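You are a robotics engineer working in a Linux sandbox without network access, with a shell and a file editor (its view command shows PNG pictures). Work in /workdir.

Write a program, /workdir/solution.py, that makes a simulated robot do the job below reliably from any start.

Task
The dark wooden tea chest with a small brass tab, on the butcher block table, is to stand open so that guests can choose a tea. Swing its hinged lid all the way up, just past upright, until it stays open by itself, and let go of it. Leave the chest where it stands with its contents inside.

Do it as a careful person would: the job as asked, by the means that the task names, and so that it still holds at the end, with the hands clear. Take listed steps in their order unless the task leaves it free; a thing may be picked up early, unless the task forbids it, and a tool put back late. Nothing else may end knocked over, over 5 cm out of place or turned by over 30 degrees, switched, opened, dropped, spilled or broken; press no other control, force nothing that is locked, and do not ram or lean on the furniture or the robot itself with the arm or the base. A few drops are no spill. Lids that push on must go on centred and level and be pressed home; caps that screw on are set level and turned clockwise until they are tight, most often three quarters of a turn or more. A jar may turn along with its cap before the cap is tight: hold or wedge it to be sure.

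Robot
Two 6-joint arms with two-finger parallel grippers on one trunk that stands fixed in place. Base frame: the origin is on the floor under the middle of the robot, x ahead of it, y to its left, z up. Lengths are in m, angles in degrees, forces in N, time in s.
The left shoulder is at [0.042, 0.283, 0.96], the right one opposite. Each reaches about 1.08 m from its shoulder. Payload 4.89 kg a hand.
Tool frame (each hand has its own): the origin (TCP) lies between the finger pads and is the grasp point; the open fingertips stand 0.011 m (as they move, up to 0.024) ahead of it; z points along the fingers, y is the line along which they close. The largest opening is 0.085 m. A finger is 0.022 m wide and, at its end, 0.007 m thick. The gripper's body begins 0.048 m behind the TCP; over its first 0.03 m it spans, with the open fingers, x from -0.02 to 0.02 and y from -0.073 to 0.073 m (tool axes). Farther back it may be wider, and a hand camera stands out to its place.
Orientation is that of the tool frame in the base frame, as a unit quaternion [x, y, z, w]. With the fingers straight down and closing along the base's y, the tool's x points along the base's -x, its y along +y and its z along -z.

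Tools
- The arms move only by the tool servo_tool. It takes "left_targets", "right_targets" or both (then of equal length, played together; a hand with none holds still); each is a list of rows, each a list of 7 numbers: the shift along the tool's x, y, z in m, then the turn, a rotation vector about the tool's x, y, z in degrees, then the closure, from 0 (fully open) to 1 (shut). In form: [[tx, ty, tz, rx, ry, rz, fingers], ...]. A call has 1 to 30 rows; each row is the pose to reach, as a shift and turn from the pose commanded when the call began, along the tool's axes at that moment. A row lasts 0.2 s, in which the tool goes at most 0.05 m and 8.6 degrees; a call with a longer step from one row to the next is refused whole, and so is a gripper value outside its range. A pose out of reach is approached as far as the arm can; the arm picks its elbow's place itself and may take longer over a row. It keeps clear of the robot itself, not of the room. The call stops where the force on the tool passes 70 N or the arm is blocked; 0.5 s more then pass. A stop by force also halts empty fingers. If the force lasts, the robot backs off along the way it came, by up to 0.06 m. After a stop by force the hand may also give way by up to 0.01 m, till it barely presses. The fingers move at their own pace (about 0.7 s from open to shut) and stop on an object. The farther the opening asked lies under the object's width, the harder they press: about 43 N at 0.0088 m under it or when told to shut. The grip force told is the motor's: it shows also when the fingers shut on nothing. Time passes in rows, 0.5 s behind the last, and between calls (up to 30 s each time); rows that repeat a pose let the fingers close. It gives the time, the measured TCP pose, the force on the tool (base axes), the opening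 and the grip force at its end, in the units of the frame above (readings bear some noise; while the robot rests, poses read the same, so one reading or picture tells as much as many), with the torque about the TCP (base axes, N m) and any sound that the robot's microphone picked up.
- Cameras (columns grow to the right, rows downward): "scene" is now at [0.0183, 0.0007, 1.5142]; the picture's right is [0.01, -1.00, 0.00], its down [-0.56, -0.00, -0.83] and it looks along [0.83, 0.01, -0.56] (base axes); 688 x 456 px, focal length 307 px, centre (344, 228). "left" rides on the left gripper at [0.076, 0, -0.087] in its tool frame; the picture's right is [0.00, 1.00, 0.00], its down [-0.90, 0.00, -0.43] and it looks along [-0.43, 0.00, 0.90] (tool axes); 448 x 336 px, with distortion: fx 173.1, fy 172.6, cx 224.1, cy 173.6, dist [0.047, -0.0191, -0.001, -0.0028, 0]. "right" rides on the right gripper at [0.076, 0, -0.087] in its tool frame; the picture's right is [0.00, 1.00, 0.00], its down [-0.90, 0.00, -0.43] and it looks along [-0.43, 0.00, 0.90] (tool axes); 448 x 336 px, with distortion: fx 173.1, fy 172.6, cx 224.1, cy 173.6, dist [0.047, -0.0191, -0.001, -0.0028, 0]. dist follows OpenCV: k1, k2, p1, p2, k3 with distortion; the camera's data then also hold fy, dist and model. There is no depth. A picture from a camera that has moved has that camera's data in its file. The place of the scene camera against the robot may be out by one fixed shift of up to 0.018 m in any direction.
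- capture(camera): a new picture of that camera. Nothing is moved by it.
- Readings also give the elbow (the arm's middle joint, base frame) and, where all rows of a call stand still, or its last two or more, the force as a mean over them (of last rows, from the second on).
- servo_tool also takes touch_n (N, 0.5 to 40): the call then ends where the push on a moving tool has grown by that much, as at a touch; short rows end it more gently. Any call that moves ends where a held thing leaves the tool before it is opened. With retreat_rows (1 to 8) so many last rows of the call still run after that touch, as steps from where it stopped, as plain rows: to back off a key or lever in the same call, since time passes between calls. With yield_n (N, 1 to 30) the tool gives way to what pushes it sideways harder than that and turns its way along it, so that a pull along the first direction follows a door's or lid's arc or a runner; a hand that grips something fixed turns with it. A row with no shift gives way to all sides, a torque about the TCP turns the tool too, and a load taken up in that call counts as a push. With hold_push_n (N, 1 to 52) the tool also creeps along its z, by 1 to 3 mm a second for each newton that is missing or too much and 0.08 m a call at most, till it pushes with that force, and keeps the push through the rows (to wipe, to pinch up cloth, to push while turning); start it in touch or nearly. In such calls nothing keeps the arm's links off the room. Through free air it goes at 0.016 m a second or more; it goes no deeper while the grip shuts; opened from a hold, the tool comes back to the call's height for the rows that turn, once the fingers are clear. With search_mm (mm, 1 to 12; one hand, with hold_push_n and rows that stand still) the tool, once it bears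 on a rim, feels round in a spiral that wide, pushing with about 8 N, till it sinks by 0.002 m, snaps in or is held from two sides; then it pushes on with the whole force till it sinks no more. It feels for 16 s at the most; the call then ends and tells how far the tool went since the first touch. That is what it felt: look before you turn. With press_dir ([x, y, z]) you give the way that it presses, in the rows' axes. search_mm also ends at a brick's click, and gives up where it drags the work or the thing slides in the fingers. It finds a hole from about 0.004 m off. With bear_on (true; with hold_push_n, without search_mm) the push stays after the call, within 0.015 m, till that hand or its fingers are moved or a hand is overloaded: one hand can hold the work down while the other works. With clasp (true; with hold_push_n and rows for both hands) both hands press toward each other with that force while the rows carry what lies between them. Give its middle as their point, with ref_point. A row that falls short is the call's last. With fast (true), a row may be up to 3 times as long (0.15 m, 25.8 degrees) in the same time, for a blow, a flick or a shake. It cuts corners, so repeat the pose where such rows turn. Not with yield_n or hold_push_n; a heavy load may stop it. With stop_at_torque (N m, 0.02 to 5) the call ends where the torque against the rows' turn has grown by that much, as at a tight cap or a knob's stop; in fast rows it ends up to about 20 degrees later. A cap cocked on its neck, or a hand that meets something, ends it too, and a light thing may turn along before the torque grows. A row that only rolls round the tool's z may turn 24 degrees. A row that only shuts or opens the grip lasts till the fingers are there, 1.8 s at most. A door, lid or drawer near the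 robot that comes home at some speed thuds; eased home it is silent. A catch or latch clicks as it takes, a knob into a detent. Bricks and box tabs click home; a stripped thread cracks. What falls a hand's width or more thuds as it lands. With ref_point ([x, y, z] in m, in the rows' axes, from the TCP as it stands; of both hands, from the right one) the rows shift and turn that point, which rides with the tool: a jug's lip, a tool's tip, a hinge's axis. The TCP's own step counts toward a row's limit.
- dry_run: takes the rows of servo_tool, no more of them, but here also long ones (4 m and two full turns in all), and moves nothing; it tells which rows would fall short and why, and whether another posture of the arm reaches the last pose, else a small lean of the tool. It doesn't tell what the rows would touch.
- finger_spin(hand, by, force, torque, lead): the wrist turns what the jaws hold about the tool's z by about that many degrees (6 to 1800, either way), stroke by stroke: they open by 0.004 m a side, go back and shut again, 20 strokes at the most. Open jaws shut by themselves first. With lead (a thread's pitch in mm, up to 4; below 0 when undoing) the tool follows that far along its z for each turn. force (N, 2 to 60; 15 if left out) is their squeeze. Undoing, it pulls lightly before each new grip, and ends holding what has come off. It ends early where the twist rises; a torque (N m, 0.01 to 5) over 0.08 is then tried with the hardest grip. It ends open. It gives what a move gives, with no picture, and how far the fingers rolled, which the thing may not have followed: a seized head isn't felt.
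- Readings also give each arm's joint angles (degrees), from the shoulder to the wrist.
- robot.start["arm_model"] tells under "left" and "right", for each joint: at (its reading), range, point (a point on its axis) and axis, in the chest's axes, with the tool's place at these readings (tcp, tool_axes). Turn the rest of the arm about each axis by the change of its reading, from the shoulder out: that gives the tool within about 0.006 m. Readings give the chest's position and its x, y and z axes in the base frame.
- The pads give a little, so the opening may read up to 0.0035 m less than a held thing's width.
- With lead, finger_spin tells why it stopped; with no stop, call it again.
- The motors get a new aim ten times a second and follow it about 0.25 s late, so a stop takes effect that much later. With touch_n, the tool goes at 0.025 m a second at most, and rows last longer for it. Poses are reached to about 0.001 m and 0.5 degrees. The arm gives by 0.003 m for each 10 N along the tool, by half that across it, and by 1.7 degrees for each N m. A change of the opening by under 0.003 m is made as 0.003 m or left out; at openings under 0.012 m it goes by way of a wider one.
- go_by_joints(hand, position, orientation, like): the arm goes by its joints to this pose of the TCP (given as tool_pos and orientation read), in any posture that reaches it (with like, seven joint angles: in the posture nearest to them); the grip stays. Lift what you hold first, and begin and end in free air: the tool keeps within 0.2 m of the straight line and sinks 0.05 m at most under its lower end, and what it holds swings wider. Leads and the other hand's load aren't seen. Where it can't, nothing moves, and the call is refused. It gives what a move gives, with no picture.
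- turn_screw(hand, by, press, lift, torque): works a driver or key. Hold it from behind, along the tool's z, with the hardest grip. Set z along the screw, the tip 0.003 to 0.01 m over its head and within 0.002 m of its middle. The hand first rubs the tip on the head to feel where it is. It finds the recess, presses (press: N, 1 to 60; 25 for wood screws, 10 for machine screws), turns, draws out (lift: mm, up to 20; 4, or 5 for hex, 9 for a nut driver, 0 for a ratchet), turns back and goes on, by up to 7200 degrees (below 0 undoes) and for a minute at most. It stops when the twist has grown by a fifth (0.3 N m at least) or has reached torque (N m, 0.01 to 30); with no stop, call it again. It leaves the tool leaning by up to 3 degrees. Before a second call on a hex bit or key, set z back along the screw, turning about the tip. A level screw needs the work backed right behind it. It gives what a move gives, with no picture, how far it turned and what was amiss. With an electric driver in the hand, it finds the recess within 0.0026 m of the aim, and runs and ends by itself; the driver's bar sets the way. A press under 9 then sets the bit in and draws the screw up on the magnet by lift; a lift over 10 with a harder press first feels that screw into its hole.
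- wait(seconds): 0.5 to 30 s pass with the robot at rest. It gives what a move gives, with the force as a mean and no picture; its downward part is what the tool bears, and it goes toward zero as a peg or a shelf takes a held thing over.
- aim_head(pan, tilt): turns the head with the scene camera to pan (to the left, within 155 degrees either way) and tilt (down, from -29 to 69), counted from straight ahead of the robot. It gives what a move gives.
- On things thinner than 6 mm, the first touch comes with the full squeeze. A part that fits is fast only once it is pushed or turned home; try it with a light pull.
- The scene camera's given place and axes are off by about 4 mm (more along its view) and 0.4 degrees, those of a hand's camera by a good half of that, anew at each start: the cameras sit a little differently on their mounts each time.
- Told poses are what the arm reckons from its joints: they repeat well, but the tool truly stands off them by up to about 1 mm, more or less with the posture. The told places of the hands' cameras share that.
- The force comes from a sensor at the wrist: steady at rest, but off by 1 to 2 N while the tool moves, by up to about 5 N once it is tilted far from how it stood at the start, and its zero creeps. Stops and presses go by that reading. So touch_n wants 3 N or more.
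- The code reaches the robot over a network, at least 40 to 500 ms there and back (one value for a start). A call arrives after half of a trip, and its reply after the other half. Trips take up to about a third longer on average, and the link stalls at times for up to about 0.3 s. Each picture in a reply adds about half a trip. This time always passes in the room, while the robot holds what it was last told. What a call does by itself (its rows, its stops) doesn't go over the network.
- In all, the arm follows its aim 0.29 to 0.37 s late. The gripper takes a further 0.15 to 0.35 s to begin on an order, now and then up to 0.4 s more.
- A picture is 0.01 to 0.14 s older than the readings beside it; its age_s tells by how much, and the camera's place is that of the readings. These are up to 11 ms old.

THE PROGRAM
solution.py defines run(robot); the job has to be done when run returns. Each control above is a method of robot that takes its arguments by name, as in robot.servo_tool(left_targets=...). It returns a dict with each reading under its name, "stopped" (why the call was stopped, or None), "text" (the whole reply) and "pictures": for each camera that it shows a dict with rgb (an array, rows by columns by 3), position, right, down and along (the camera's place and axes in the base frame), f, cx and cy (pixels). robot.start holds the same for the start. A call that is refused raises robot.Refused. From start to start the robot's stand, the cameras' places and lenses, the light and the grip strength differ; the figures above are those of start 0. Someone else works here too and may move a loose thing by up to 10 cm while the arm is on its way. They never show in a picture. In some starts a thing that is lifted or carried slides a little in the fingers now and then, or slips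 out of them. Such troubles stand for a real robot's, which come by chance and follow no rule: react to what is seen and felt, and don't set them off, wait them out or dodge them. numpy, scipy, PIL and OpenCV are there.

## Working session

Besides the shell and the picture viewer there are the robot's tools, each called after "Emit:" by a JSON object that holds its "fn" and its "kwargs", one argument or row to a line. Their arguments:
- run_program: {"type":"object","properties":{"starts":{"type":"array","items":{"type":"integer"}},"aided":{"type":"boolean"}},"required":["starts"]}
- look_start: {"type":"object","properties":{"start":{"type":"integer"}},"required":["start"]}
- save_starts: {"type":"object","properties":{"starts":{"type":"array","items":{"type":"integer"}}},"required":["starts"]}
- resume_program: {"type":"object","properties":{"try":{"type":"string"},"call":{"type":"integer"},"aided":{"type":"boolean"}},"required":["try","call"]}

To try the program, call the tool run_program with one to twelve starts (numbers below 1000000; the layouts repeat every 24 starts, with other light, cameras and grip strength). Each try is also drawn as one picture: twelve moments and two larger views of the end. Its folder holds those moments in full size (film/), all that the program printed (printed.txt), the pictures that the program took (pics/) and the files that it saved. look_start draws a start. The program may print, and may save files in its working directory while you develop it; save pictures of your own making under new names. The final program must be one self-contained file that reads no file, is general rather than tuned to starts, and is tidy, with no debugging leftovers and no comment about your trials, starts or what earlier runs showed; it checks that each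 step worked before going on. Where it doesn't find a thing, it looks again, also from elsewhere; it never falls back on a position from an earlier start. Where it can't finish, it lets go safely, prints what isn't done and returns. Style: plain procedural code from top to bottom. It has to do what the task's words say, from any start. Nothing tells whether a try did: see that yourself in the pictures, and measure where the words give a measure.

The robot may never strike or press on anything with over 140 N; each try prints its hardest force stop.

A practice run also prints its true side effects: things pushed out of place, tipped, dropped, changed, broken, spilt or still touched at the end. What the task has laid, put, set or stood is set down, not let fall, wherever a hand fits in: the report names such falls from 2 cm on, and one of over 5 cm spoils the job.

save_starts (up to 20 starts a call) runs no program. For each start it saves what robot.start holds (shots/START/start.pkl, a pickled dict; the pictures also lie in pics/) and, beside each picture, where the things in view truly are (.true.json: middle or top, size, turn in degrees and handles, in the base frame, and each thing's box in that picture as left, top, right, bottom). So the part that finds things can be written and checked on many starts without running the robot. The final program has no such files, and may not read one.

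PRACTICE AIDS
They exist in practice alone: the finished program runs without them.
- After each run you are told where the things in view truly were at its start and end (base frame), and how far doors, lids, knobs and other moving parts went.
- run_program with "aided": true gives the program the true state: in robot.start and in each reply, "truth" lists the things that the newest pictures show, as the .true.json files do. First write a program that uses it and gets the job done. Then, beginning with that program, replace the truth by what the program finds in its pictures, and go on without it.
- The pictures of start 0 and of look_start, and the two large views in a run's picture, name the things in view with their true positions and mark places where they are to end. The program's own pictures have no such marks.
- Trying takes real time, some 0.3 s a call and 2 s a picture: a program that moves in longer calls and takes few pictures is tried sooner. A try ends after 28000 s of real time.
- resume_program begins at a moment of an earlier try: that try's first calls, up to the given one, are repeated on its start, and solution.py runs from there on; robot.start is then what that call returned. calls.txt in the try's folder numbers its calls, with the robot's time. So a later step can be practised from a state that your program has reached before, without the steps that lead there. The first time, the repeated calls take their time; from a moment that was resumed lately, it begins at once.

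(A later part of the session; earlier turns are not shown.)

View /workdir/dev/m1.png

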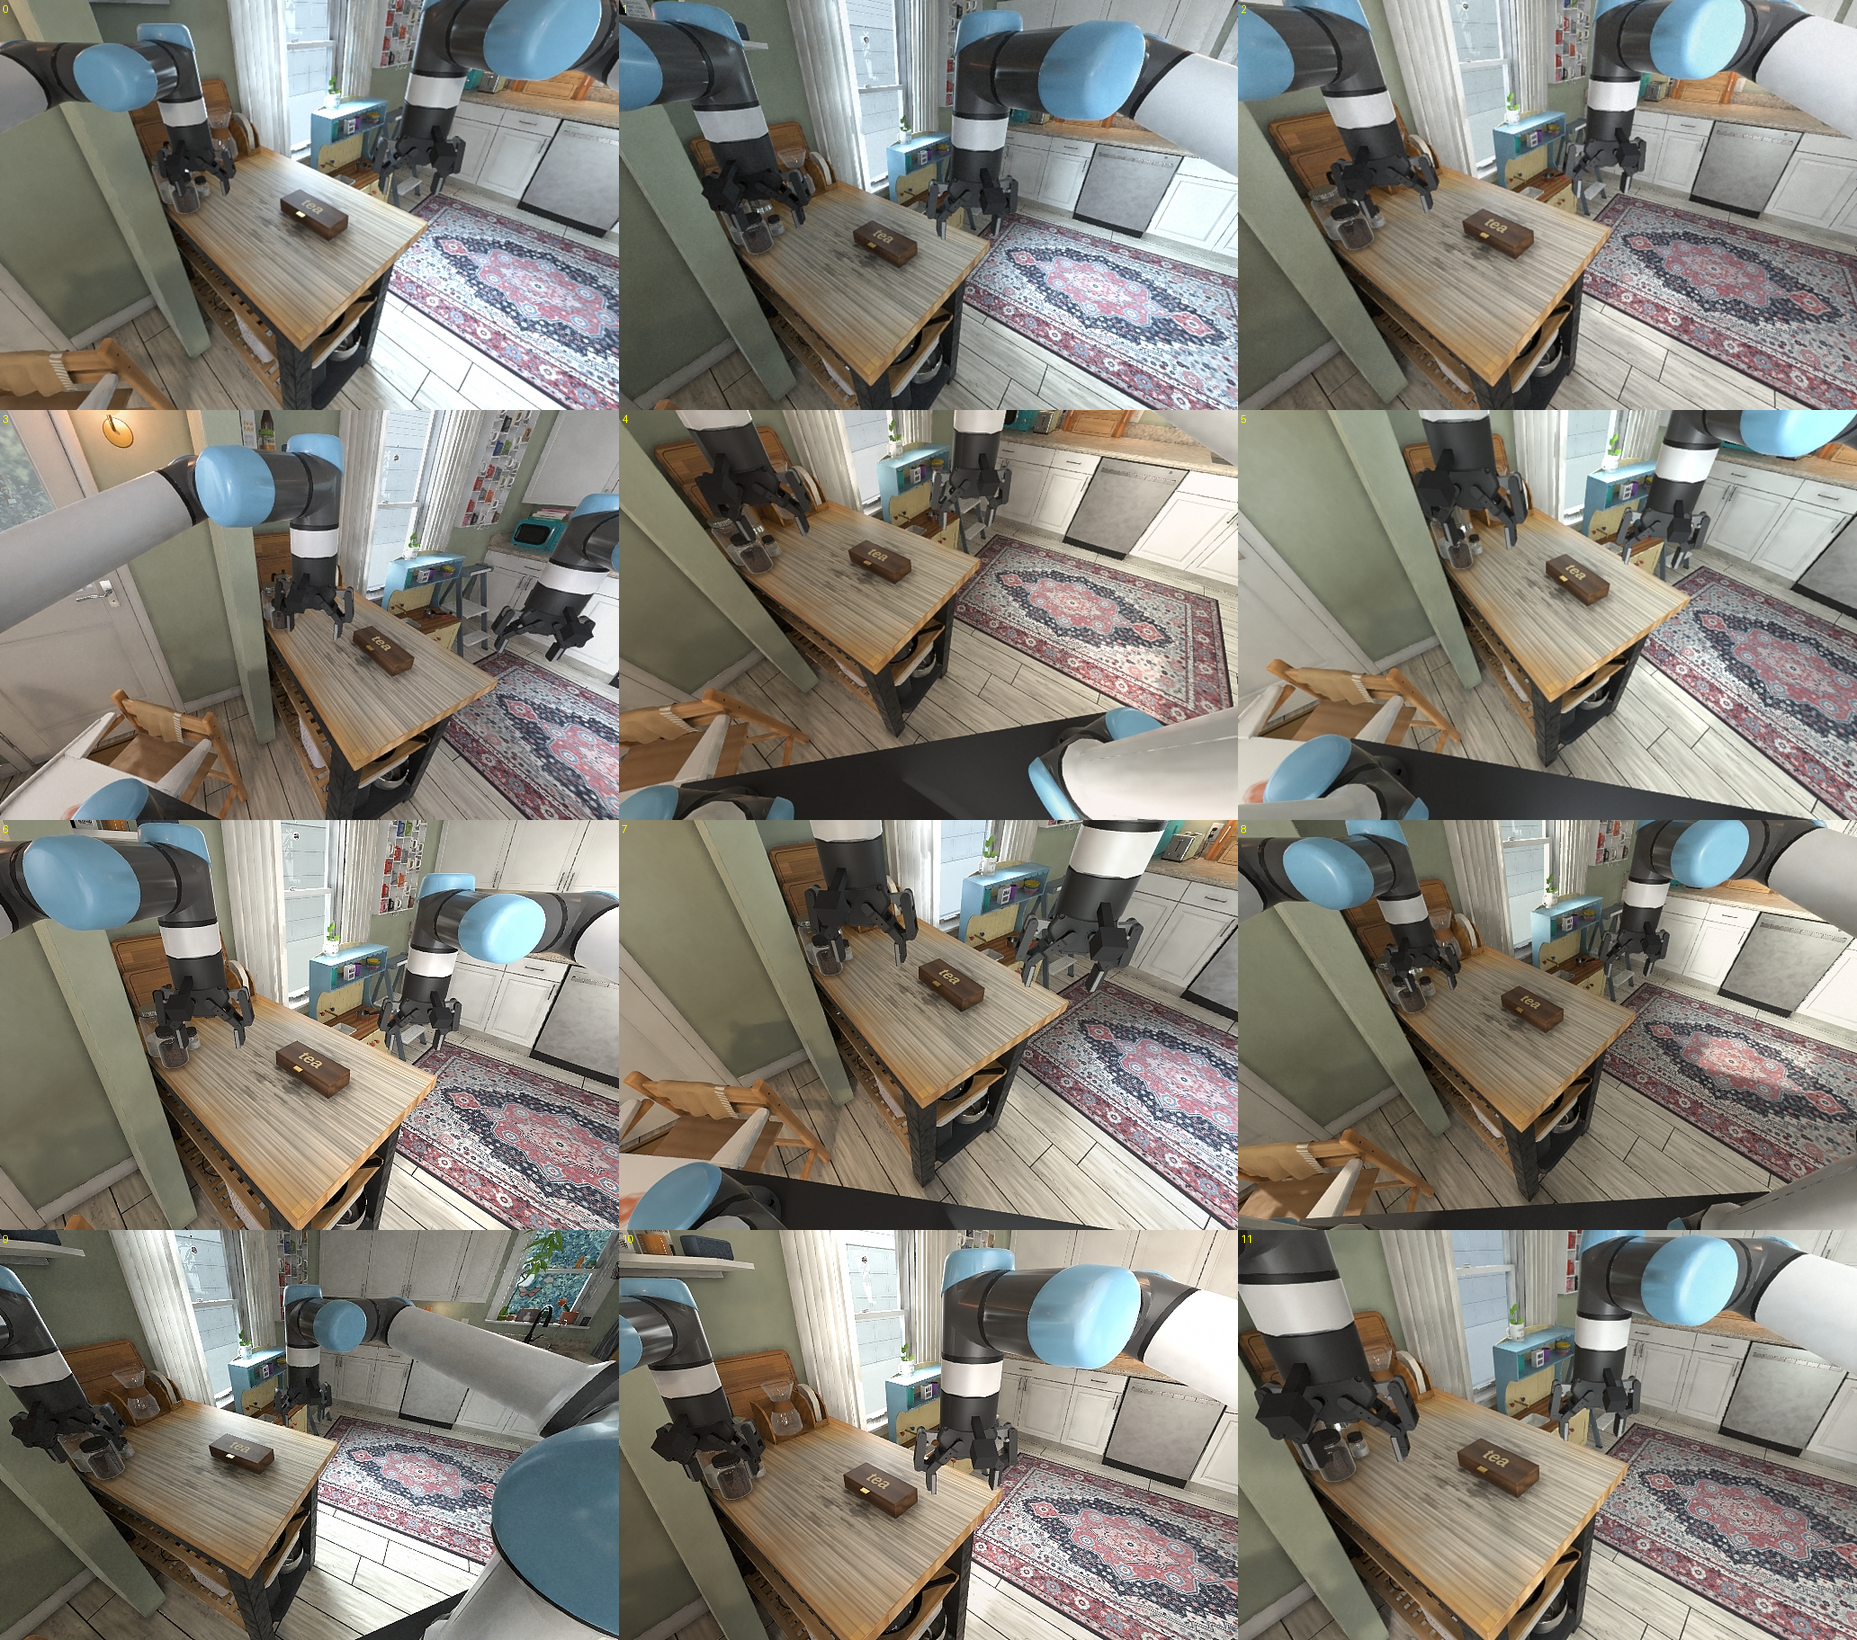

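View /workdir/dev/m2.png

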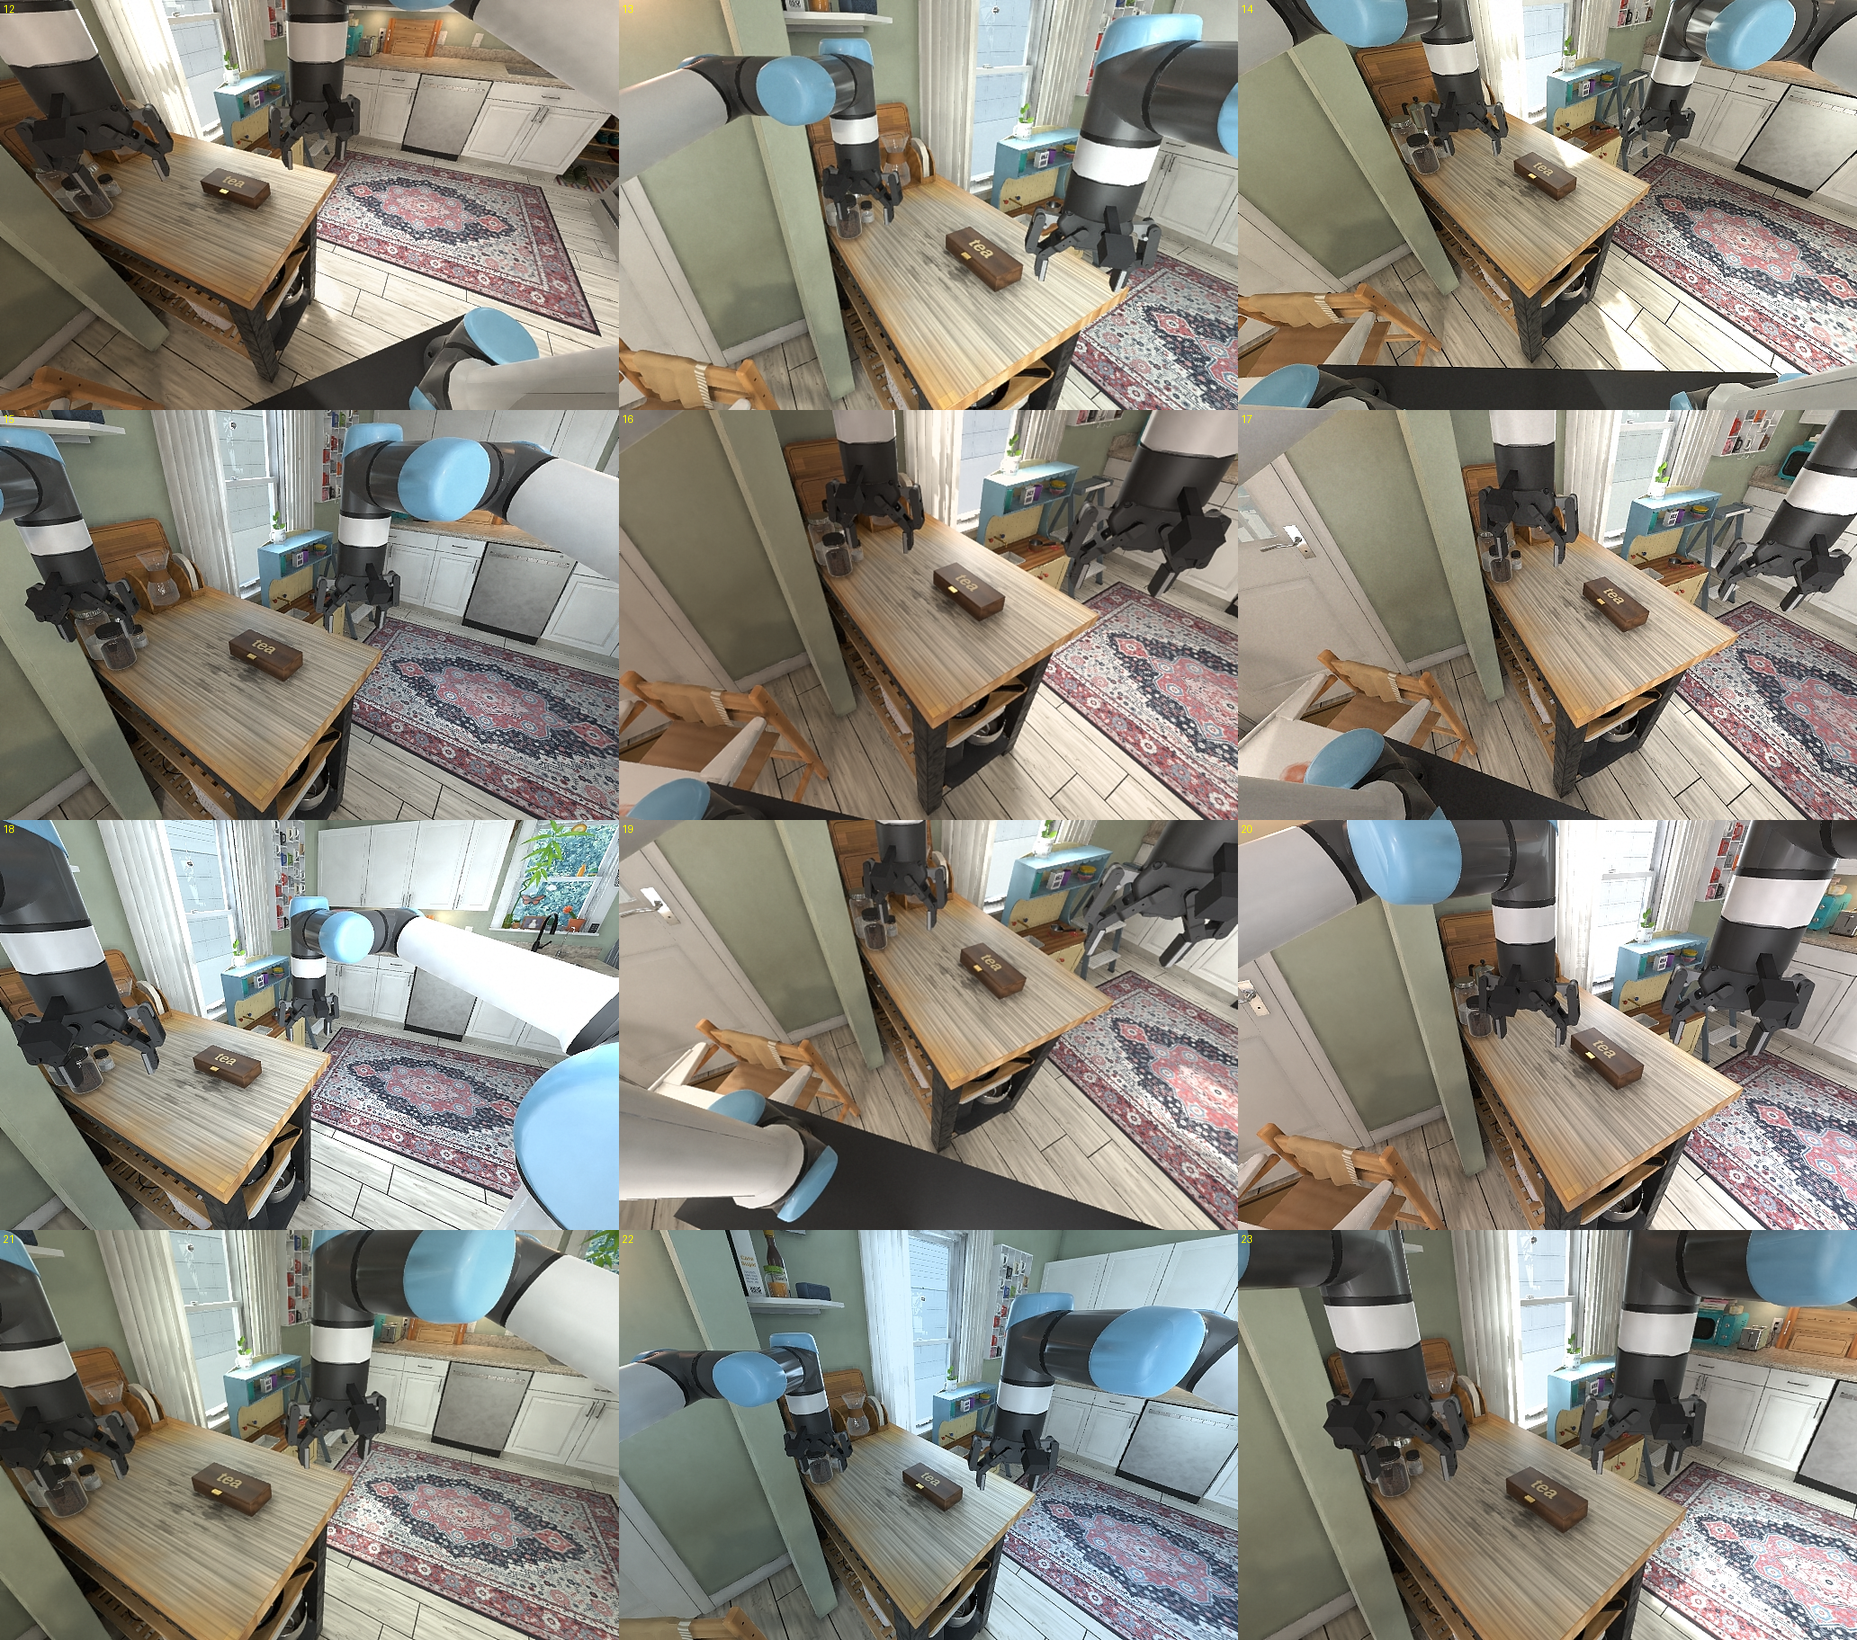

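```bash
cd /workdir; cat > dev/geo.py <<'E'
import pickle, numpy as np, json
from scipy.spatial.transform import Rotation as R
from scipy.optimize import least_squares
def load(i): return pickle.load(open(f'/workdir/shots/{i}/start.pkl','rb'))
def fk(model,q,chest=np.array([0,0,0.96])):
    T=np.eye(4); pts=[]
    for at,p,a,qq in zip(model['at'],model['point'],model['axis'],q):
        p=np.array(p);a=np.array(a)
        pts.append(T[:3,:3]@p+T[:3,3]+chest)
        M=np.eye(4); M[:3,:3]=R.from_rotvec(a*np.radians(qq-at)).as_matrix(); M[:3,3]=p-M[:3,:3]@p
        T=T@M
    return T[:3,:3]@np.array(model['tcp'])+T[:3,3]+chest, T[:3,:3]@np.array(model['tool_axes']).T, np.array(pts)
def ik(model,p,Rm,q0):
    idx=[0,1,3,4,5,6]
    def f(x):
        q=np.zeros(7);q[idx]=x
        P,M,_=fk(model,q)
        return np.r_[P-p,0.3*R.from_matrix(M@Rm.T).as_rotvec()]
    s=least_squares(f,np.array(q0)[idx])
    q=np.zeros(7);q[idx]=s.x
    return q,np.linalg.norm(s.fun)
def ray(c,u,v):
    d=np.array(c['along'])+np.array(c['right'])*(u-c['cx'])/c['f']+np.array(c['down'])*(v-c['cy'])/c.get('fy',c['f'])
    return d
def onz(c,u,v,z):
    d=ray(c,u,v);p=np.array(c['position']);return p+d*(z-p[2])/d[2]
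E
python3 -c "
import sys; sys.path.insert(0,'dev')
from geo import *
np.set_printoptions(precision=3,suppress=True,linewidth=150)
d=load(0);c=d['pictures']['scene']
for n,(u,v,z) in dict(tc=(335,378,.909),tr=(474,247,.909),tf=(292,165,.909),p1=(210,397,0),p2=(233,386,0)).items(): print(n,onz(c,u,v,z))
n=np.array([-.7071,.7071,0]);up=np.array([0,0,1.]);ax=np.array([.7071,.7071,0])
piv=np.array([0.828,-0.05,0.954])
for hand in ['left','right']:
  for sgn in [1,-1]:
    print(hand,'camera', 'below' if sgn==1 else 'above')
    m=d['arm_model'][hand]; q=np.array(m['at']); 
    if sgn==-1: q[6]+= 180 if hand=='right' else -180
    for a in [50,25,0,25,50,75,100]:
        ph=np.radians(60-a); z=-up*np.cos(ph)-n*np.sin(ph); y=ax*sgn; x=np.cross(y,z)
        p=piv+0.112*(n*np.cos(np.radians(a))+up*np.sin(np.radians(a)))
        q,e=ik(m,p,np.c_[x,y,z],q)
        pts=fk(m,q)[2]
        print(a,q,round(e,4),pts[3],pts[4],pts[5],pts[6])
"
python3 -c "
from PIL import Image
im=Image.open('/workdir/shots/23/pics/000_scene.png').crop((280,240,410,350)).resize((910,770),Image.BICUBIC).save('/workdir/dev/c.png')"
```

```text
tc [0.364 0.021 0.909]
tr [ 0.802 -0.411  0.909]
tf [1.466 0.271 0.909]
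p1 [0.783 0.655 0.   ]
p2 [0.838 0.56  0.   ]
left camera below
50 [ 19.769  42.647   0.     48.847 100.554  85.759 -24.899] 0.0 [0.329 0.316 1.273] [0.697 0.183 1.262] [0.654 0.064 1.262] [0.76  0.018 1.18 ]
25 [ 15.096  31.147   0.     85.536 147.938  73.387 -25.228] 0.0 [0.27  0.356 1.324] [0.609 0.265 1.148] [0.576 0.142 1.148] [0.699 0.079 1.118]
0 [ 11.102  38.75    0.    100.852 194.779  61.12  -18.571] 0.0 [0.32  0.362 1.291] [0.569 0.313 0.993] [0.545 0.188 0.993] [0.662 0.116 1.025]
25 [ 15.096  31.147   0.     85.536 147.938  73.387 -25.228] 0.0 [0.27  0.356 1.324] [0.609 0.265 1.148] [0.576 0.142 1.148] [0.699 0.079 1.118]
50 [ 19.769  42.647   0.     48.847 100.554  85.759 -24.899] 0.0 [0.329 0.316 1.273] [0.697 0.183 1.262] [0.654 0.064 1.262] [0.76  0.018 1.18 ]
75 [ 23.06   65.948   0.     -0.008  59.915  94.815 -21.983] 0.0637 [0.414 0.262 1.133] [0.744 0.121 1.293] [0.694 0.004 1.293] [ 0.779 -0.023  1.183]
100 [ 25.424  67.89    0.     -0.008  51.96  103.018 -20.243] 0.1785 [0.413 0.245 1.12 ] [0.741 0.089 1.268] [ 0.686 -0.026  1.268] [ 0.759 -0.035  1.146]
left camera above
50 [  19.765   42.639    0.      48.863  100.562   85.758 -204.902] 0.0 [0.329 0.316 1.273] [0.697 0.184 1.262] [0.654 0.064 1.262] [0.76  0.018 1.18 ]
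25 [  15.092   31.145    0.      85.545  147.944   73.385 -205.232] 0.0 [0.27  0.356 1.324] [0.609 0.265 1.148] [0.576 0.142 1.148] [0.699 0.079 1.118]
0 [  11.098   38.753    0.     100.856  194.785   61.117 -198.574] 0.0 [0.32  0.362 1.291] [0.569 0.313 0.993] [0.545 0.188 0.993] [0.662 0.116 1.025]
25 [  15.092   31.145    0.      85.545  147.944   73.385 -205.232] 0.0 [0.27  0.356 1.324] [0.609 0.265 1.148] [0.576 0.142 1.148] [0.699 0.079 1.118]
50 [  19.765   42.639    0.      48.863  100.562   85.758 -204.902] 0.0 [0.329 0.316 1.273] [0.697 0.184 1.262] [0.654 0.064 1.262] [0.76  0.018 1.18 ]
75 [  23.057   65.948    0.      -0.012   59.908   94.815 -201.984] 0.0637 [0.414 0.262 1.133] [0.744 0.121 1.293] [0.694 0.005 1.293] [ 0.779 -0.023  1.183]
100 [  25.421   67.889    0.      -0.009   51.956  103.016 -200.242] 0.1785 [0.413 0.245 1.12 ] [0.741 0.089 1.268] [ 0.686 -0.026  1.268] [ 0.759 -0.035  1.146]
right camera below
50 [23.872 48.95   0.    36.267 88.849 99.317 68.573] 0.0 [ 0.35  -0.284  1.239] [ 0.708 -0.126  1.272] [ 0.656 -0.01   1.272] [0.76  0.018 1.18 ]
25 [ 32.51   46.718   0.     53.086 108.413 124.051  74.865] 0.0 [ 0.317 -0.248  1.251] [ 0.643 -0.04   1.185] [0.575 0.067 1.185] [0.699 0.079 1.118]
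0 [ 38.292  52.926   0.     61.327 125.694 149.323  76.755] 0.0 [ 0.322 -0.204  1.216] [0.602 0.017 1.055] [0.524 0.117 1.055] [0.662 0.116 1.025]
25 [ 32.51   46.718   0.     53.086 108.413 124.051  74.865] 0.0 [ 0.317 -0.248  1.251] [ 0.643 -0.04   1.185] [0.575 0.067 1.185] [0.699 0.079 1.118]
50 [23.872 48.95   0.    36.266 88.849 99.317 68.573] 0.0 [ 0.35  -0.284  1.239] [ 0.708 -0.126  1.272] [ 0.656 -0.01   1.272] [0.76  0.018 1.18 ]
75 [14.548 65.1    0.    -0.004 58.725 76.796 58.978] 0.0108 [ 0.431 -0.316  1.139] [ 0.776 -0.227  1.304] [ 0.744 -0.104  1.304] [ 0.824 -0.06   1.196]
100 [ 6.189 67.426  0.    -0.007 47.303 56.919 47.601] 0.0551 [ 0.449 -0.371  1.123] [ 0.809 -0.332  1.274] [ 0.796 -0.206  1.274] [ 0.854 -0.144  1.161]
right camera above
50 [ 23.869  48.959   0.     36.248  88.84   99.317 248.569] 0.0 [ 0.35  -0.284  1.239] [ 0.708 -0.126  1.272] [ 0.656 -0.01   1.272] [0.76  0.018 1.18 ]
25 [ 32.507  46.723   0.     53.073 108.407 124.051 254.861] 0.0 [ 0.317 -0.248  1.251] [ 0.643 -0.04   1.185] [0.575 0.067 1.185] [0.699 0.079 1.118]
0 [ 38.29   52.927   0.     61.317 125.689 149.322 256.752] 0.0 [ 0.322 -0.204  1.216] [0.602 0.017 1.055] [0.524 0.117 1.055] [0.662 0.116 1.025]
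25 [ 32.507  46.723   0.     53.073 108.407 124.051 254.861] 0.0 [ 0.317 -0.248  1.251] [ 0.643 -0.04   1.185] [0.575 0.067 1.185] [0.699 0.079 1.118]
50 [ 23.869  48.959   0.     36.248  88.84   99.317 248.569] 0.0 [ 0.35  -0.284  1.239] [ 0.708 -0.126  1.272] [ 0.656 -0.01   1.272] [0.76  0.018 1.18 ]
75 [ 14.545  65.098   0.      0.003  58.734  76.796 238.977] 0.0109 [ 0.431 -0.316  1.139] [ 0.776 -0.227  1.304] [ 0.744 -0.104  1.304] [ 0.824 -0.06   1.196]
100 [  6.188  67.427   0.     -0.002  47.311  56.918 227.602] 0.0551 [ 0.449 -0.371  1.123] [ 0.809 -0.332  1.274] [ 0.796 -0.206  1.274] [ 0.854 -0.144  1.161]
```

View /workdir/dev/c.png

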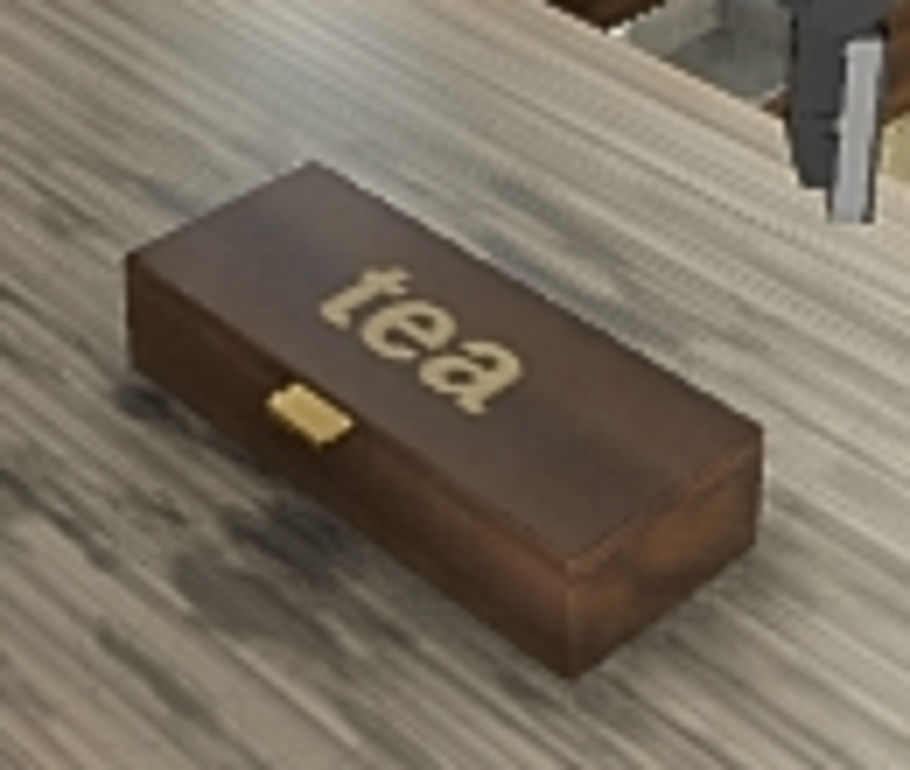

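```bash
cd /workdir; cat > solution.py <<'E'
import numpy as np, pickle
from scipy.spatial.transform import Rotation as Rot
UP=np.array([0,0,1.])
def pose(r,hand='left'):
    return np.array(r[hand+'_tool_pos']),Rot.from_quat(r[hand+'_orientation']).as_matrix()
def go(robot,r,way,hand='left',step=0.04,turn=7.0,**kw):
    p0,R0=pose(r,hand); rows=[]; p,R=p0,R0
    for q,Q,g in way:
        rv=Rot.from_matrix(R.T@Q).as_rotvec()
        n=int(max(1,np.ceil(np.linalg.norm(q-p)/step),np.ceil(np.degrees(np.linalg.norm(rv))/turn)))
        for k in range(1,n+1):
            pk=p+(q-p)*k/n; Rk=R@Rot.from_rotvec(rv*k/n).as_matrix()
            rows.append([*map(float,R0.T@(pk-p0)),*map(float,Rot.from_matrix(R0.T@Rk).as_rotvec(degrees=True)),float(1-g/0.085)])
        p,R=q,Q
    r=robot.servo_tool(**{hand+'_targets':rows},**kw)
    print(len(rows),'rows',r['clock'],r['stopped'],r[hand+'_tool_pos'],np.round(p,4),r[hand+'_ft_force'],r[hand+'_opening'],r[hand+'_joint angles'],list(r.get('pictures',{})),[ (t.get('now'),t['centre']) for t in r.get('truth',[]) if 'tea' in t['name']])
    return r
def run(robot):
    r=robot.start
    print(r['truth'])
    t=[t for t in r['truth'] if t['name']=='tea chest lid'][0]
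    piv=np.array(t['pivot']); n=np.array(t['handles'][0])-piv; n[2]=0; n/=np.linalg.norm(n)
    a=np.cross(n,UP)
    def ori(e):
        e=np.radians(e); z=-np.cos(e)*n-np.sin(e)*UP; x=-a
        return np.c_[x,np.cross(z,x),z]
    def lid(al,rr,tt):
        al=np.radians(al); return piv+rr*(np.cos(al)*n+np.sin(al)*UP)+tt*(-np.sin(al)*n+np.cos(al)*UP)
    def hand(al,rr,tt,e,g):
        Q=ori(e); return lid(al,rr,tt)-Q[:,1]*g/2-Q[:,2]*0.024,Q,g
    r=go(robot,r,[(lid(0,0.11,0.16)-0.03*a,ori(75),0.085)])
    print(r['text'])
    r=go(robot,r,[(lid(0,0.13,0.07),ori(55),0.085)])
    r=go(robot,r,[hand(0,0.14,0.005,30,0.035)],step=0.02)
    r=go(robot,r,[hand(0,0.107,-0.012,30,0.035)],step=0.01)
    r=go(robot,r,[hand(0,0.107,-0.004,30,0.035),hand(5,0.107,-0.004,30,0.035),hand(10,0.107,-0.003,30,0.035)],step=0.005)
    r=go(robot,r,[hand(20,0.105,-0.001,30,0.035),hand(30,0.10,0,32,0.035)],step=0.005)
    r=go(robot,r,[hand(40,0.096,0,35,0.035),hand(50,0.092,0,38,0.035),hand(60,0.09,0,42,0.035)],step=0.005)
    for al,rr,e in [(70,0.088,46),(80,0.086,50),(85,0.085,52),(90,0.084,53),(94,0.083,54),(98,0.082,55)]:
        r=go(robot,r,[hand(al,rr,0,e,0.035)],step=0.005)
    p,Q=pose(r)
    r=go(robot,r,[(p,Q,0.06)]*4)
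    r=go(robot,r,[(p-0.1*Q[:,2],Q,0.06)],step=0.02)
    print(r['text'])
E
```

```text
(no output)
```

Emit:
{"fn": "run_program", "kwargs": {
  "starts": [0],
  "aided": true
}}

```text
start 0: the program ran to its end; ended at 29 s after 15 calls; force stops 0; side effects: none; picture: runs/003_start0/film.png
truly, at the start (base frame, m): tea chest lid middle [0.792, -0.014, 0.959], turned to -0.0 degrees (shut 0.0, open 100.0); lid middle [0.856, 0.453, 1.037], turned -135.0 degrees
truly, at the end (base frame, m): tea chest lid middle [0.84, -0.062, 1.006], turned to 86.8 degrees (shut 0.0, open 100.0); mint sachet middle [0.803, -0.024, 0.926], turned -133.0 degrees; tea chest middle [0.803, -0.024, 0.931], turned -135.0 degrees; black tea sachet middle [0.748, -0.079, 0.926], turned -134.0 degrees; chamomile sachet middle [0.858, 0.031, 0.926], turned -135.0 degrees
truly, parts that move: tea chest lid turns from 0 (shut) to 100 (open) degrees: -0 at the start, -0 to 86.8 on the way, 86.8 at the end
] [(51.1, [0.819, -0.04, 0.997]), (None, [0.803, -0.024, 0.931])]
4 rows 17.7 None [0.8045, -0.0263, 1.0651] [ 0.8038 -0.0258  1.0661] [-2.0, 2.7, 3.0] 0.036 [16.7, 35.6, 0.0, 73.9, 149.9, 70.7, 68.7] [] [(65.5, [0.827, -0.048, 1.003]), (None, [0.803, -0.024, 0.931])]
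4 rows 19.5 None [0.8159, -0.0386, 1.0678] [ 0.816  -0.038   1.0683] [-2.3, 1.6, -0.2] 0.0347 [17.9, 38.1, 0.0, 66.8, 141.9, 73.1, 68.7] [] [(69.9, [0.83, -0.051, 1.004]), (None, [0.803, -0.024, 0.931])]
2 rows 20.8 None [0.8222, -0.0437, 1.0683] [ 0.8221 -0.0441  1.0684] [-1.6, 1.5, -0.2] 0.0347 [18.3, 39.7, 0.0, 63.0, 137.8, 74.0, 68.5] [] [(74.4, [0.833, -0.054, 1.005]), (None, [0.803, -0.024, 0.931])]
2 rows 22.2 None [0.8281, -0.0501, 1.0674] [ 0.8277 -0.0497  1.0677] [-1.5, 0.8, 0.5] 0.0347 [18.7, 41.2, 0.0, 59.7, 134.9, 74.5, 68.3] [] [(79.3, [0.836, -0.057, 1.005]), (None, [0.803, -0.024, 0.931])]
2 rows 23.5 None [0.832, -0.0538, 1.0668] [ 0.8321 -0.0541  1.0665] [-1.2, 1.7, -0.4] 0.0347 [19.1, 42.3, 0.0, 57.4, 132.8, 75.2, 68.7] [] [(82.5, [0.838, -0.059, 1.006]), (None, [0.803, -0.024, 0.931])]
2 rows 24.8 None [0.8367, -0.0587, 1.0653] [ 0.8365 -0.0585  1.0649] [-0.9, 1.2, 0.2] 0.0347 [19.3, 43.7, 0.0, 54.8, 130.8, 75.3, 68.2] [] [(86.8, [0.84, -0.062, 1.006]), (None, [0.803, -0.024, 0.931])]
4 rows 27.1 None [0.8367, -0.0585, 1.0655] [ 0.8367 -0.0587  1.0653] [-1.1, 1.4, 0.2] 0.0599 [19.3, 43.7, 0.0, 54.8, 130.9, 75.3, 68.2] [] [(86.8, [0.84, -0.062, 1.006]), (None, [0.803, -0.024, 0.931])]
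5 rows 29.1 None [0.7961, -0.018, 1.1462] [ 0.7962 -0.0177  1.147 ] [0.1, 1.0, -0.4] 0.0599 [17.3, 33.3, 0.0, 60.2, 125.5, 74.2, 66.5] [] [(86.8, [0.84, -0.062, 1.006]), (None, [0.803, -0.024, 0.931])]
clock: 29.1
left_tool_pos: [0.7961, -0.018, 1.1462]
left_orientation: [-0.362, 0.881, -0.28, 0.115]
left_ft_force: [0.1, 1.0, -0.4]
left_ft_torque: [-0.14, 0.0, -0.08]
left_opening: 0.0599
left_grasp_force: 0.1
left_joint angles: [17.3, 33.3, 0.0, 60.2, 125.5, 74.2, 66.5]
left_elbow: [0.2812, 0.3441, 1.3151]
right_tool_pos: [0.4375, -0.1833, 1.2515]
right_orientation: [0.0, 1.0, 0.0, 0.001]
right_ft_force: [0.0, 0.2, -0.6]
right_ft_torque: [-0.03, 0.02, 0.0]
right_opening: 0.0851
right_grasp_force: 0.1
right_joint angles: [14.6, -6.9, 0.0, 80.4, 73.5, 90.0, 14.6]
right_elbow: [0.009, -0.4262, 1.3819]
left joints allow a turn about the tool's z of: [240.0, -100.0]
chest position: [0.0001, -0.0001, 0.9601]
chest axes: [[1.0, 0.0, 0.0], [0.0, 1.0, 0.0], [0.0, 0.0, 1.0]]
head pan, tilt: [0.4, 34.2]
```

```bash
cd /workdir; ls -R runs/003_start0; cat runs/003_start0/printed.txt | cut -c1-330; cat runs/003_start0/calls.txt | cut -c1-200
```

```text
runs/003_start0:
calls.txt
film
film.png
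pics
printed.txt
solution.py

runs/003_start0/film:
00_0s.png
01_6s.png
02_6s.png
03_13s.png
04_13s.png
05_18s.png
06_18s.png
07_24s.png
08_24s.png
09_29s.png
10_29s.png
11_29s.png

runs/003_start0/pics:
000_left.json
000_left.png
000_right.json
000_right.png
000_scene.json
000_scene.png
[{'name': 'tea chest lid', 'centre': [0.792, -0.014, 0.959], 'handles': [[0.75, 0.028, 0.958]], 'moves': 'turns', 'axis': [0.71, 0.71, 0.0], 'pivot': [0.828, -0.05, 0.954], 'now': -0.0, 'shut_open': [0.0, 100.0]}, {'name': 'lid', 'centre': [0.856, 0.453, 1.037], 'size': [0.073, 0.073, 0.016], 'yaw': -135.0, 'tilt': 0, 'foot_top_
8 rows 2.5 None [0.7286, 0.0062, 1.1142] [0.729  0.0066 1.114 ] [-0.6, 0.5, -0.1] 0.0851 [20.0, 31.9, 0.0, 57.5, 102.8, 83.8, 65.6] [] [(-0.0, [0.792, -0.014, 0.959]), (None, [0.792, -0.014, 0.931])]
clock: 2.5
left_tool_pos: [0.7286, 0.0062, 1.1142]
left_orientation: [-0.379, 0.917, -0.119, 0.049]
left_ft_force: [-0.6, 0.5, -0.1]
left_ft_torque: [-0.09, -0.09, 0.0]
left_opening: 0.0851
left_grasp_force: 0.0
left_joint angles: [20.0, 31.9, 0.0, 57.5, 102.8, 83.8, 65.6]
left_elbow: [0.269, 0.3368, 1.3208]
right_tool_pos: [0.4376, -0.1837, 1.2515]
right_orientation: [0.0, 1.0, 0.0, 0.001]
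right_ft_force: [-0.2, -0.5, -0.4]
right_ft_torque: [0.07, -0.01, 0.03]
right_opening: 0.0851
right_grasp_force: 0.0
right_joint angles: [14.6, -6.9, 0.0, 80.4, 73.5, 90.0, 14.6]
right_elbow: [0.0082, -0.4258, 1.382]
left joints allow a turn about the tool's z of: [240.0, -110.0]
chest position: [0.0002, -0.0002, 0.9601]
chest axes: [[1.0, -0.0001, -0.0001], [0.0001, 1.0, 0.0001], [0.0001, -0.0001, 1.0]]
head pan, tilt: [0.4, 34.2]
3 rows 4.0 None [0.7366, 0.0415, 1.0242] [0.7361 0.0419 1.024 ] [-1.0, 1.5, 0.0] 0.0851 [13.8, 26.4, 0.0, 89.3, 146.9, 72.6, 63.7] [] [(-0.0, [0.792, -0.014, 0.959]), (None, [0.792, -0.014, 0.931])]
4 rows 5.7 None [0.7206, 0.0579, 0.986] [0.7205 0.0575 0.9862] [-1.0, 1.5, 0.5] 0.0347 [8.8, 31.6, 0.0, 107.3, 193.3, 59.5, 70.1] [] [(-0.0, [0.792, -0.014, 0.959]), (None, [0.792, -0.014, 0.931])]
4 rows 7.4 None [0.7442, 0.0337, 0.9692] [0.7438 0.0342 0.9692] [-1.3, 1.5, 0.0] 0.0347 [10.7, 36.5, 0.0, 101.7, 193.1, 60.6, 71.0] [] [(-0.0, [0.792, -0.014, 0.959]), (None, [0.792, -0.014, 0.931])]
7 rows 9.8 None [0.7437, 0.0339, 0.9967] [0.7446 0.0334 0.9968] [-1.5, 1.3, -1.2] 0.0347 [10.7, 33.9, 0.0, 101.3, 190.5, 60.6, 71.0] [] [(9.3, [0.793, -0.015, 0.967]), (None, [0.792, -0.014, 0.931])]
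10 rows 12.7 None [0.7592, 0.0189, 1.0315] [0.7589 0.0191 1.0316] [-1.3, 2.3, 0.4] 0.0347 [12.1, 32.1, 0.0, 95.7, 181.2, 62.6, 71.3] [] [(29.5, [0.798, -0.02, 0.983]), (None, [0.792, -0.014, 0.931])]
12 rows 16.0 None [0.7911, -0.013, 1.0625] [ 0.7918 -0.0138  1.061 ] [-3.3, 3.4, 2.4] 0.0347 [15.4, 33.4, 0.0, 80.5, 157.6, 68.5, 69.0] [] [(51.1, [0.819, -0.04, 0.997]), (None, [0.803, -0.024, 0.931])]
4 rows 17.7 None [0.8045, -0.0263, 1.0651] [ 0.8038 -0.0258  1.0661] [-2.0, 2.7, 3.0] 0.036 [16.7, 35.6, 0.0, 73.9, 149.9, 70.7, 68.7] [] [(65.5, [0.827, -0.048, 1.003]), (None, [0.803, -0.024, 0.931])]
4 rows 19.5 None [0.8159, -0.0386, 1.0678] [ 0.816  -0.038   1.0683] [-2.3, 1.6, -0.2] 0.0347 [17.9, 38.1, 0.0, 66.8, 141.9, 73.1, 68.7] [] [(69.9, [0.83, -0.051, 1.004]), (None, [0.803, -0.024, 0.931])]
2 rows 20.8 None [0.8222, -0.0437, 1.0683] [ 0.8221 -0.0441  1.0684] [-1.6, 1.5, -0.2] 0.0347 [18.3, 39.7, 0.0, 63.0, 137.8, 74.0, 68.5] [] [(74.4, [0.833, -0.054, 1.005]), (None, [0.803, -0.024, 0.931])]
2 rows 22.2 None [0.8281, -0.0501, 1.0674] [ 0.8277 -0.0497  1.0677] [-1.5, 0.8, 0.5] 0.0347 [18.7, 41.2, 0.0, 59.7, 134.9, 74.5, 68.3] [] [(79.3, [0.836, -0.057, 1.005]), (None, [0.803, -0.024, 0.931])]
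2 rows 23.5 None [0.832, -0.0538, 1.0668] [ 0.8321 -0.0541  1.0665] [-1.2, 1.7, -0.4] 0.0347 [19.1, 42.3, 0.0, 57.4, 132.8, 75.2, 68.7] [] [(82.5, [0.838, -0.059, 1.006]), (None, [0.803, -0.024, 0.931])]
2 rows 24.8 None [0.8367, -0.0587, 1.0653] [ 0.8365 -0.0585  1.0649] [-0.9, 1.2, 0.2] 0.0347 [19.3, 43.7, 0.0, 54.8, 130.8, 75.3, 68.2] [] [(86.8, [0.84, -0.062, 1.006]), (None, [0.803, -0.024, 0.931])]
4 rows 27.1 None [0.8367, -0.0585, 1.0655] [ 0.8367 -0.0587  1.0653] [-1.1, 1.4, 0.2] 0.0599 [19.3, 43.7, 0.0, 54.8, 130.9, 75.3, 68.2] [] [(86.8, [0.84, -0.062, 1.006]), (None, [0.803, -0.024, 0.931])]
5 rows 29.1 None [0.7961, -0.018, 1.1462] [ 0.7962 -0.0177  1.147 ] [0.1, 1.0, -0.4] 0.0599 [17.3, 33.3, 0.0, 60.2, 125.5, 74.2, 66.5] [] [(86.8, [0.84, -0.062, 1.006]), (None, [0.803, -0.024, 0.931])]
clock: 29.1
left_tool_pos: [0.7961, -0.018, 1.1462]
left_orientation: [-0.362, 0.881, -0.28, 0.115]
left_ft_force: [0.1, 1.0, -0.4]
left_ft_torque: [-0.14, 0.0, -0.08]
left_opening: 0.0599
left_grasp_force: 0.1
left_joint angles: [17.3, 33.3, 0.0, 60.2, 125.5, 74.2, 66.5]
left_elbow: [0.2812, 0.3441, 1.3151]
right_tool_pos: [0.4375, -0.1833, 1.2515]
right_orientation: [0.0, 1.0, 0.0, 0.001]
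right_ft_force: [0.0, 0.2, -0.6]
right_ft_torque: [-0.03, 0.02, 0.0]
right_opening: 0.0851
right_grasp_force: 0.1
right_joint angles: [14.6, -6.9, 0.0, 80.4, 73.5, 90.0, 14.6]
right_elbow: [0.009, -0.4262, 1.3819]
left joints allow a turn about the tool's z of: [240.0, -100.0]
chest position: [0.0001, -0.0001, 0.9601]
chest axes: [[1.0, 0.0, 0.0], [0.0, 1.0, 0.0], [0.0, 0.0, 1.0]]
head pan, tilt: [0.4, 34.2]
1 2.5 s servo_tool
2 4.0 s servo_tool
3 5.7 s servo_tool
4 7.4 s servo_tool
5 9.8 s servo_tool
6 12.7 s servo_tool
7 16.0 s servo_tool
8 17.7 s servo_tool
9 19.5 s servo_tool
10 20.8 s servo_tool
11 22.2 s servo_tool
12 23.5 s servo_tool
13 24.8 s servo_tool
14 27.1 s servo_tool
15 29.1 s servo_tool
```

View /workdir/runs/003_start0/film.png

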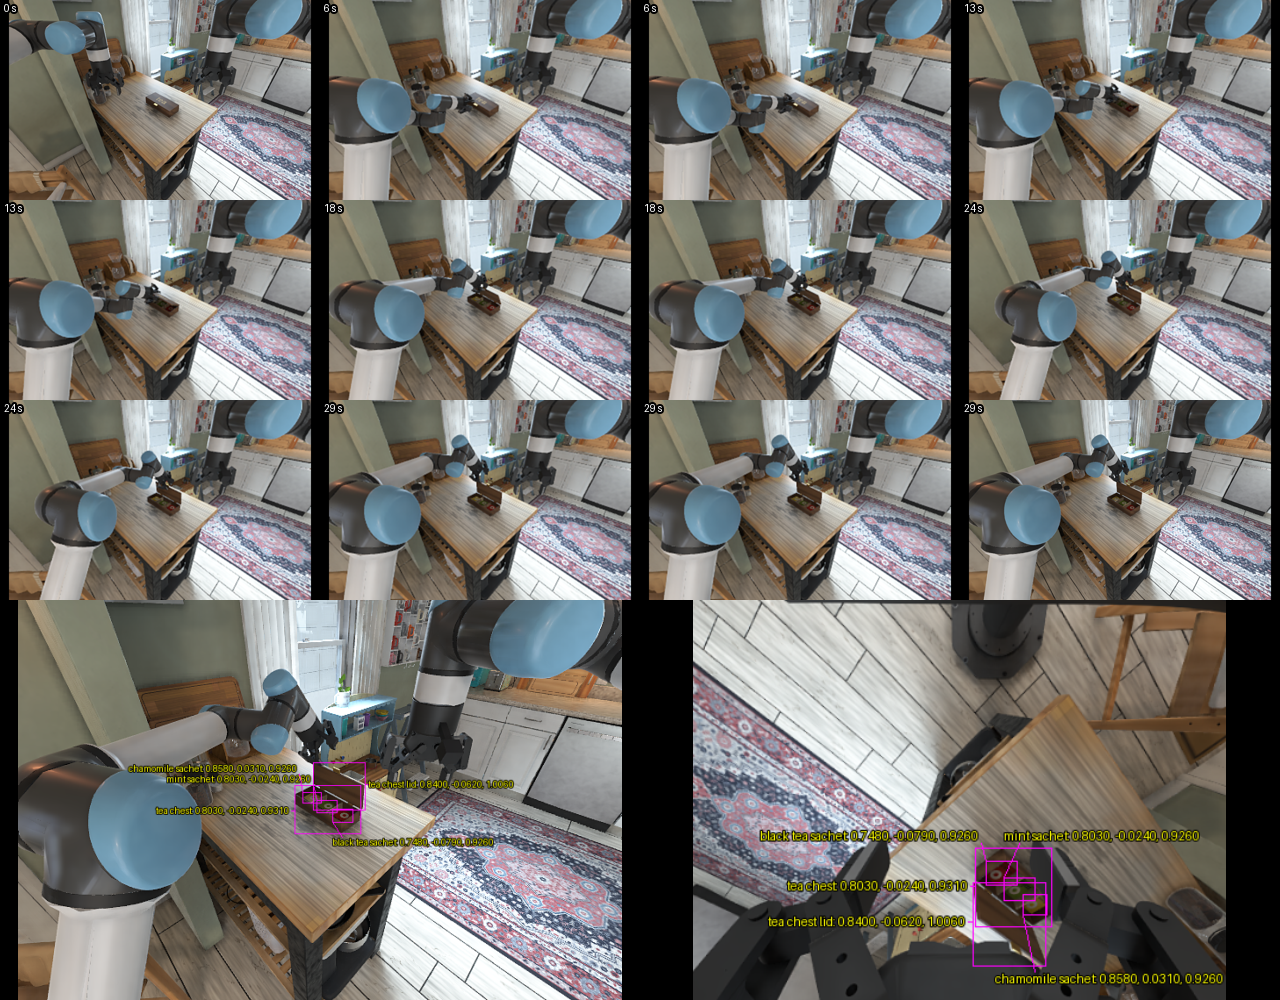

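```bash
cd /workdir; python3 - <<'E'
s=open('solution.py').read()
i=s.index("    r=go(robot,r,[(lid(0,0.11,0.16)")
s=s[:i]+'''    z=a*np.cos(np.radians(10))-UP*np.sin(np.radians(10)); y=n; x=np.cross(y,z)
    Q=np.c_[x,y,z]
    if x[2]<0: Q=np.c_[-x,-y,z]
    Q=np.c_[x,y,z]
    print(Q)
    # camera looks along the hinge from the robot's side, 25 deg down
    e=np.radians(55); z=a*np.cos(e)-UP*np.sin(e); y=n; Q=np.c_[np.cross(y,z),y,z]
    r=go(robot,r,[(piv+0.07*n-0.14*a+0.10*UP,Q,0.085)],hand='right')
    def snap():
        robot.capture(camera='left'); robot.capture(camera='right')
    r=go(robot,r,[(lid(0,0.13,0.07),ori(55),0.085)]); snap()
    r=go(robot,r,[hand(0,0.14,0.005,30,0.035)],step=0.02); snap()
    r=go(robot,r,[hand(0,0.107,-0.012,30,0.035)],step=0.01); snap()
    def H(al,e=None): return hand(al,0.108,0.001,30+0.3*al,0.035)
    r=go(robot,r,[hand(0,0.107,-0.004,30,0.035),H(5),H(10),H(15),H(20),H(25),H(30)],step=0.005); snap()
    r=go(robot,r,[H(25),H(22)],step=0.005)
    r=go(robot,r,[H(x) for x in range(25,51,5)],step=0.005); snap()
    r=go(robot,r,[H(45),H(42)],step=0.005)
    r=go(robot,r,[H(x) for x in range(45,71,5)],step=0.005); snap()
    r=go(robot,r,[H(65),H(62)],step=0.005)
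    for al in [70,80,85,90,94,98]:
        r=go(robot,r,[H(al)],step=0.005)
    snap()
    p,Q=pose(r)
    r=go(robot,r,[(p,Q,0.06)]*4)
    r=go(robot,r,[(p-0.1*Q[:,2],Q,0.06)],step=0.02)
    snap()
    robot.capture(camera='scene')
'''
open('solution.py','w').write(s)
E
```

```text
(no output)
```

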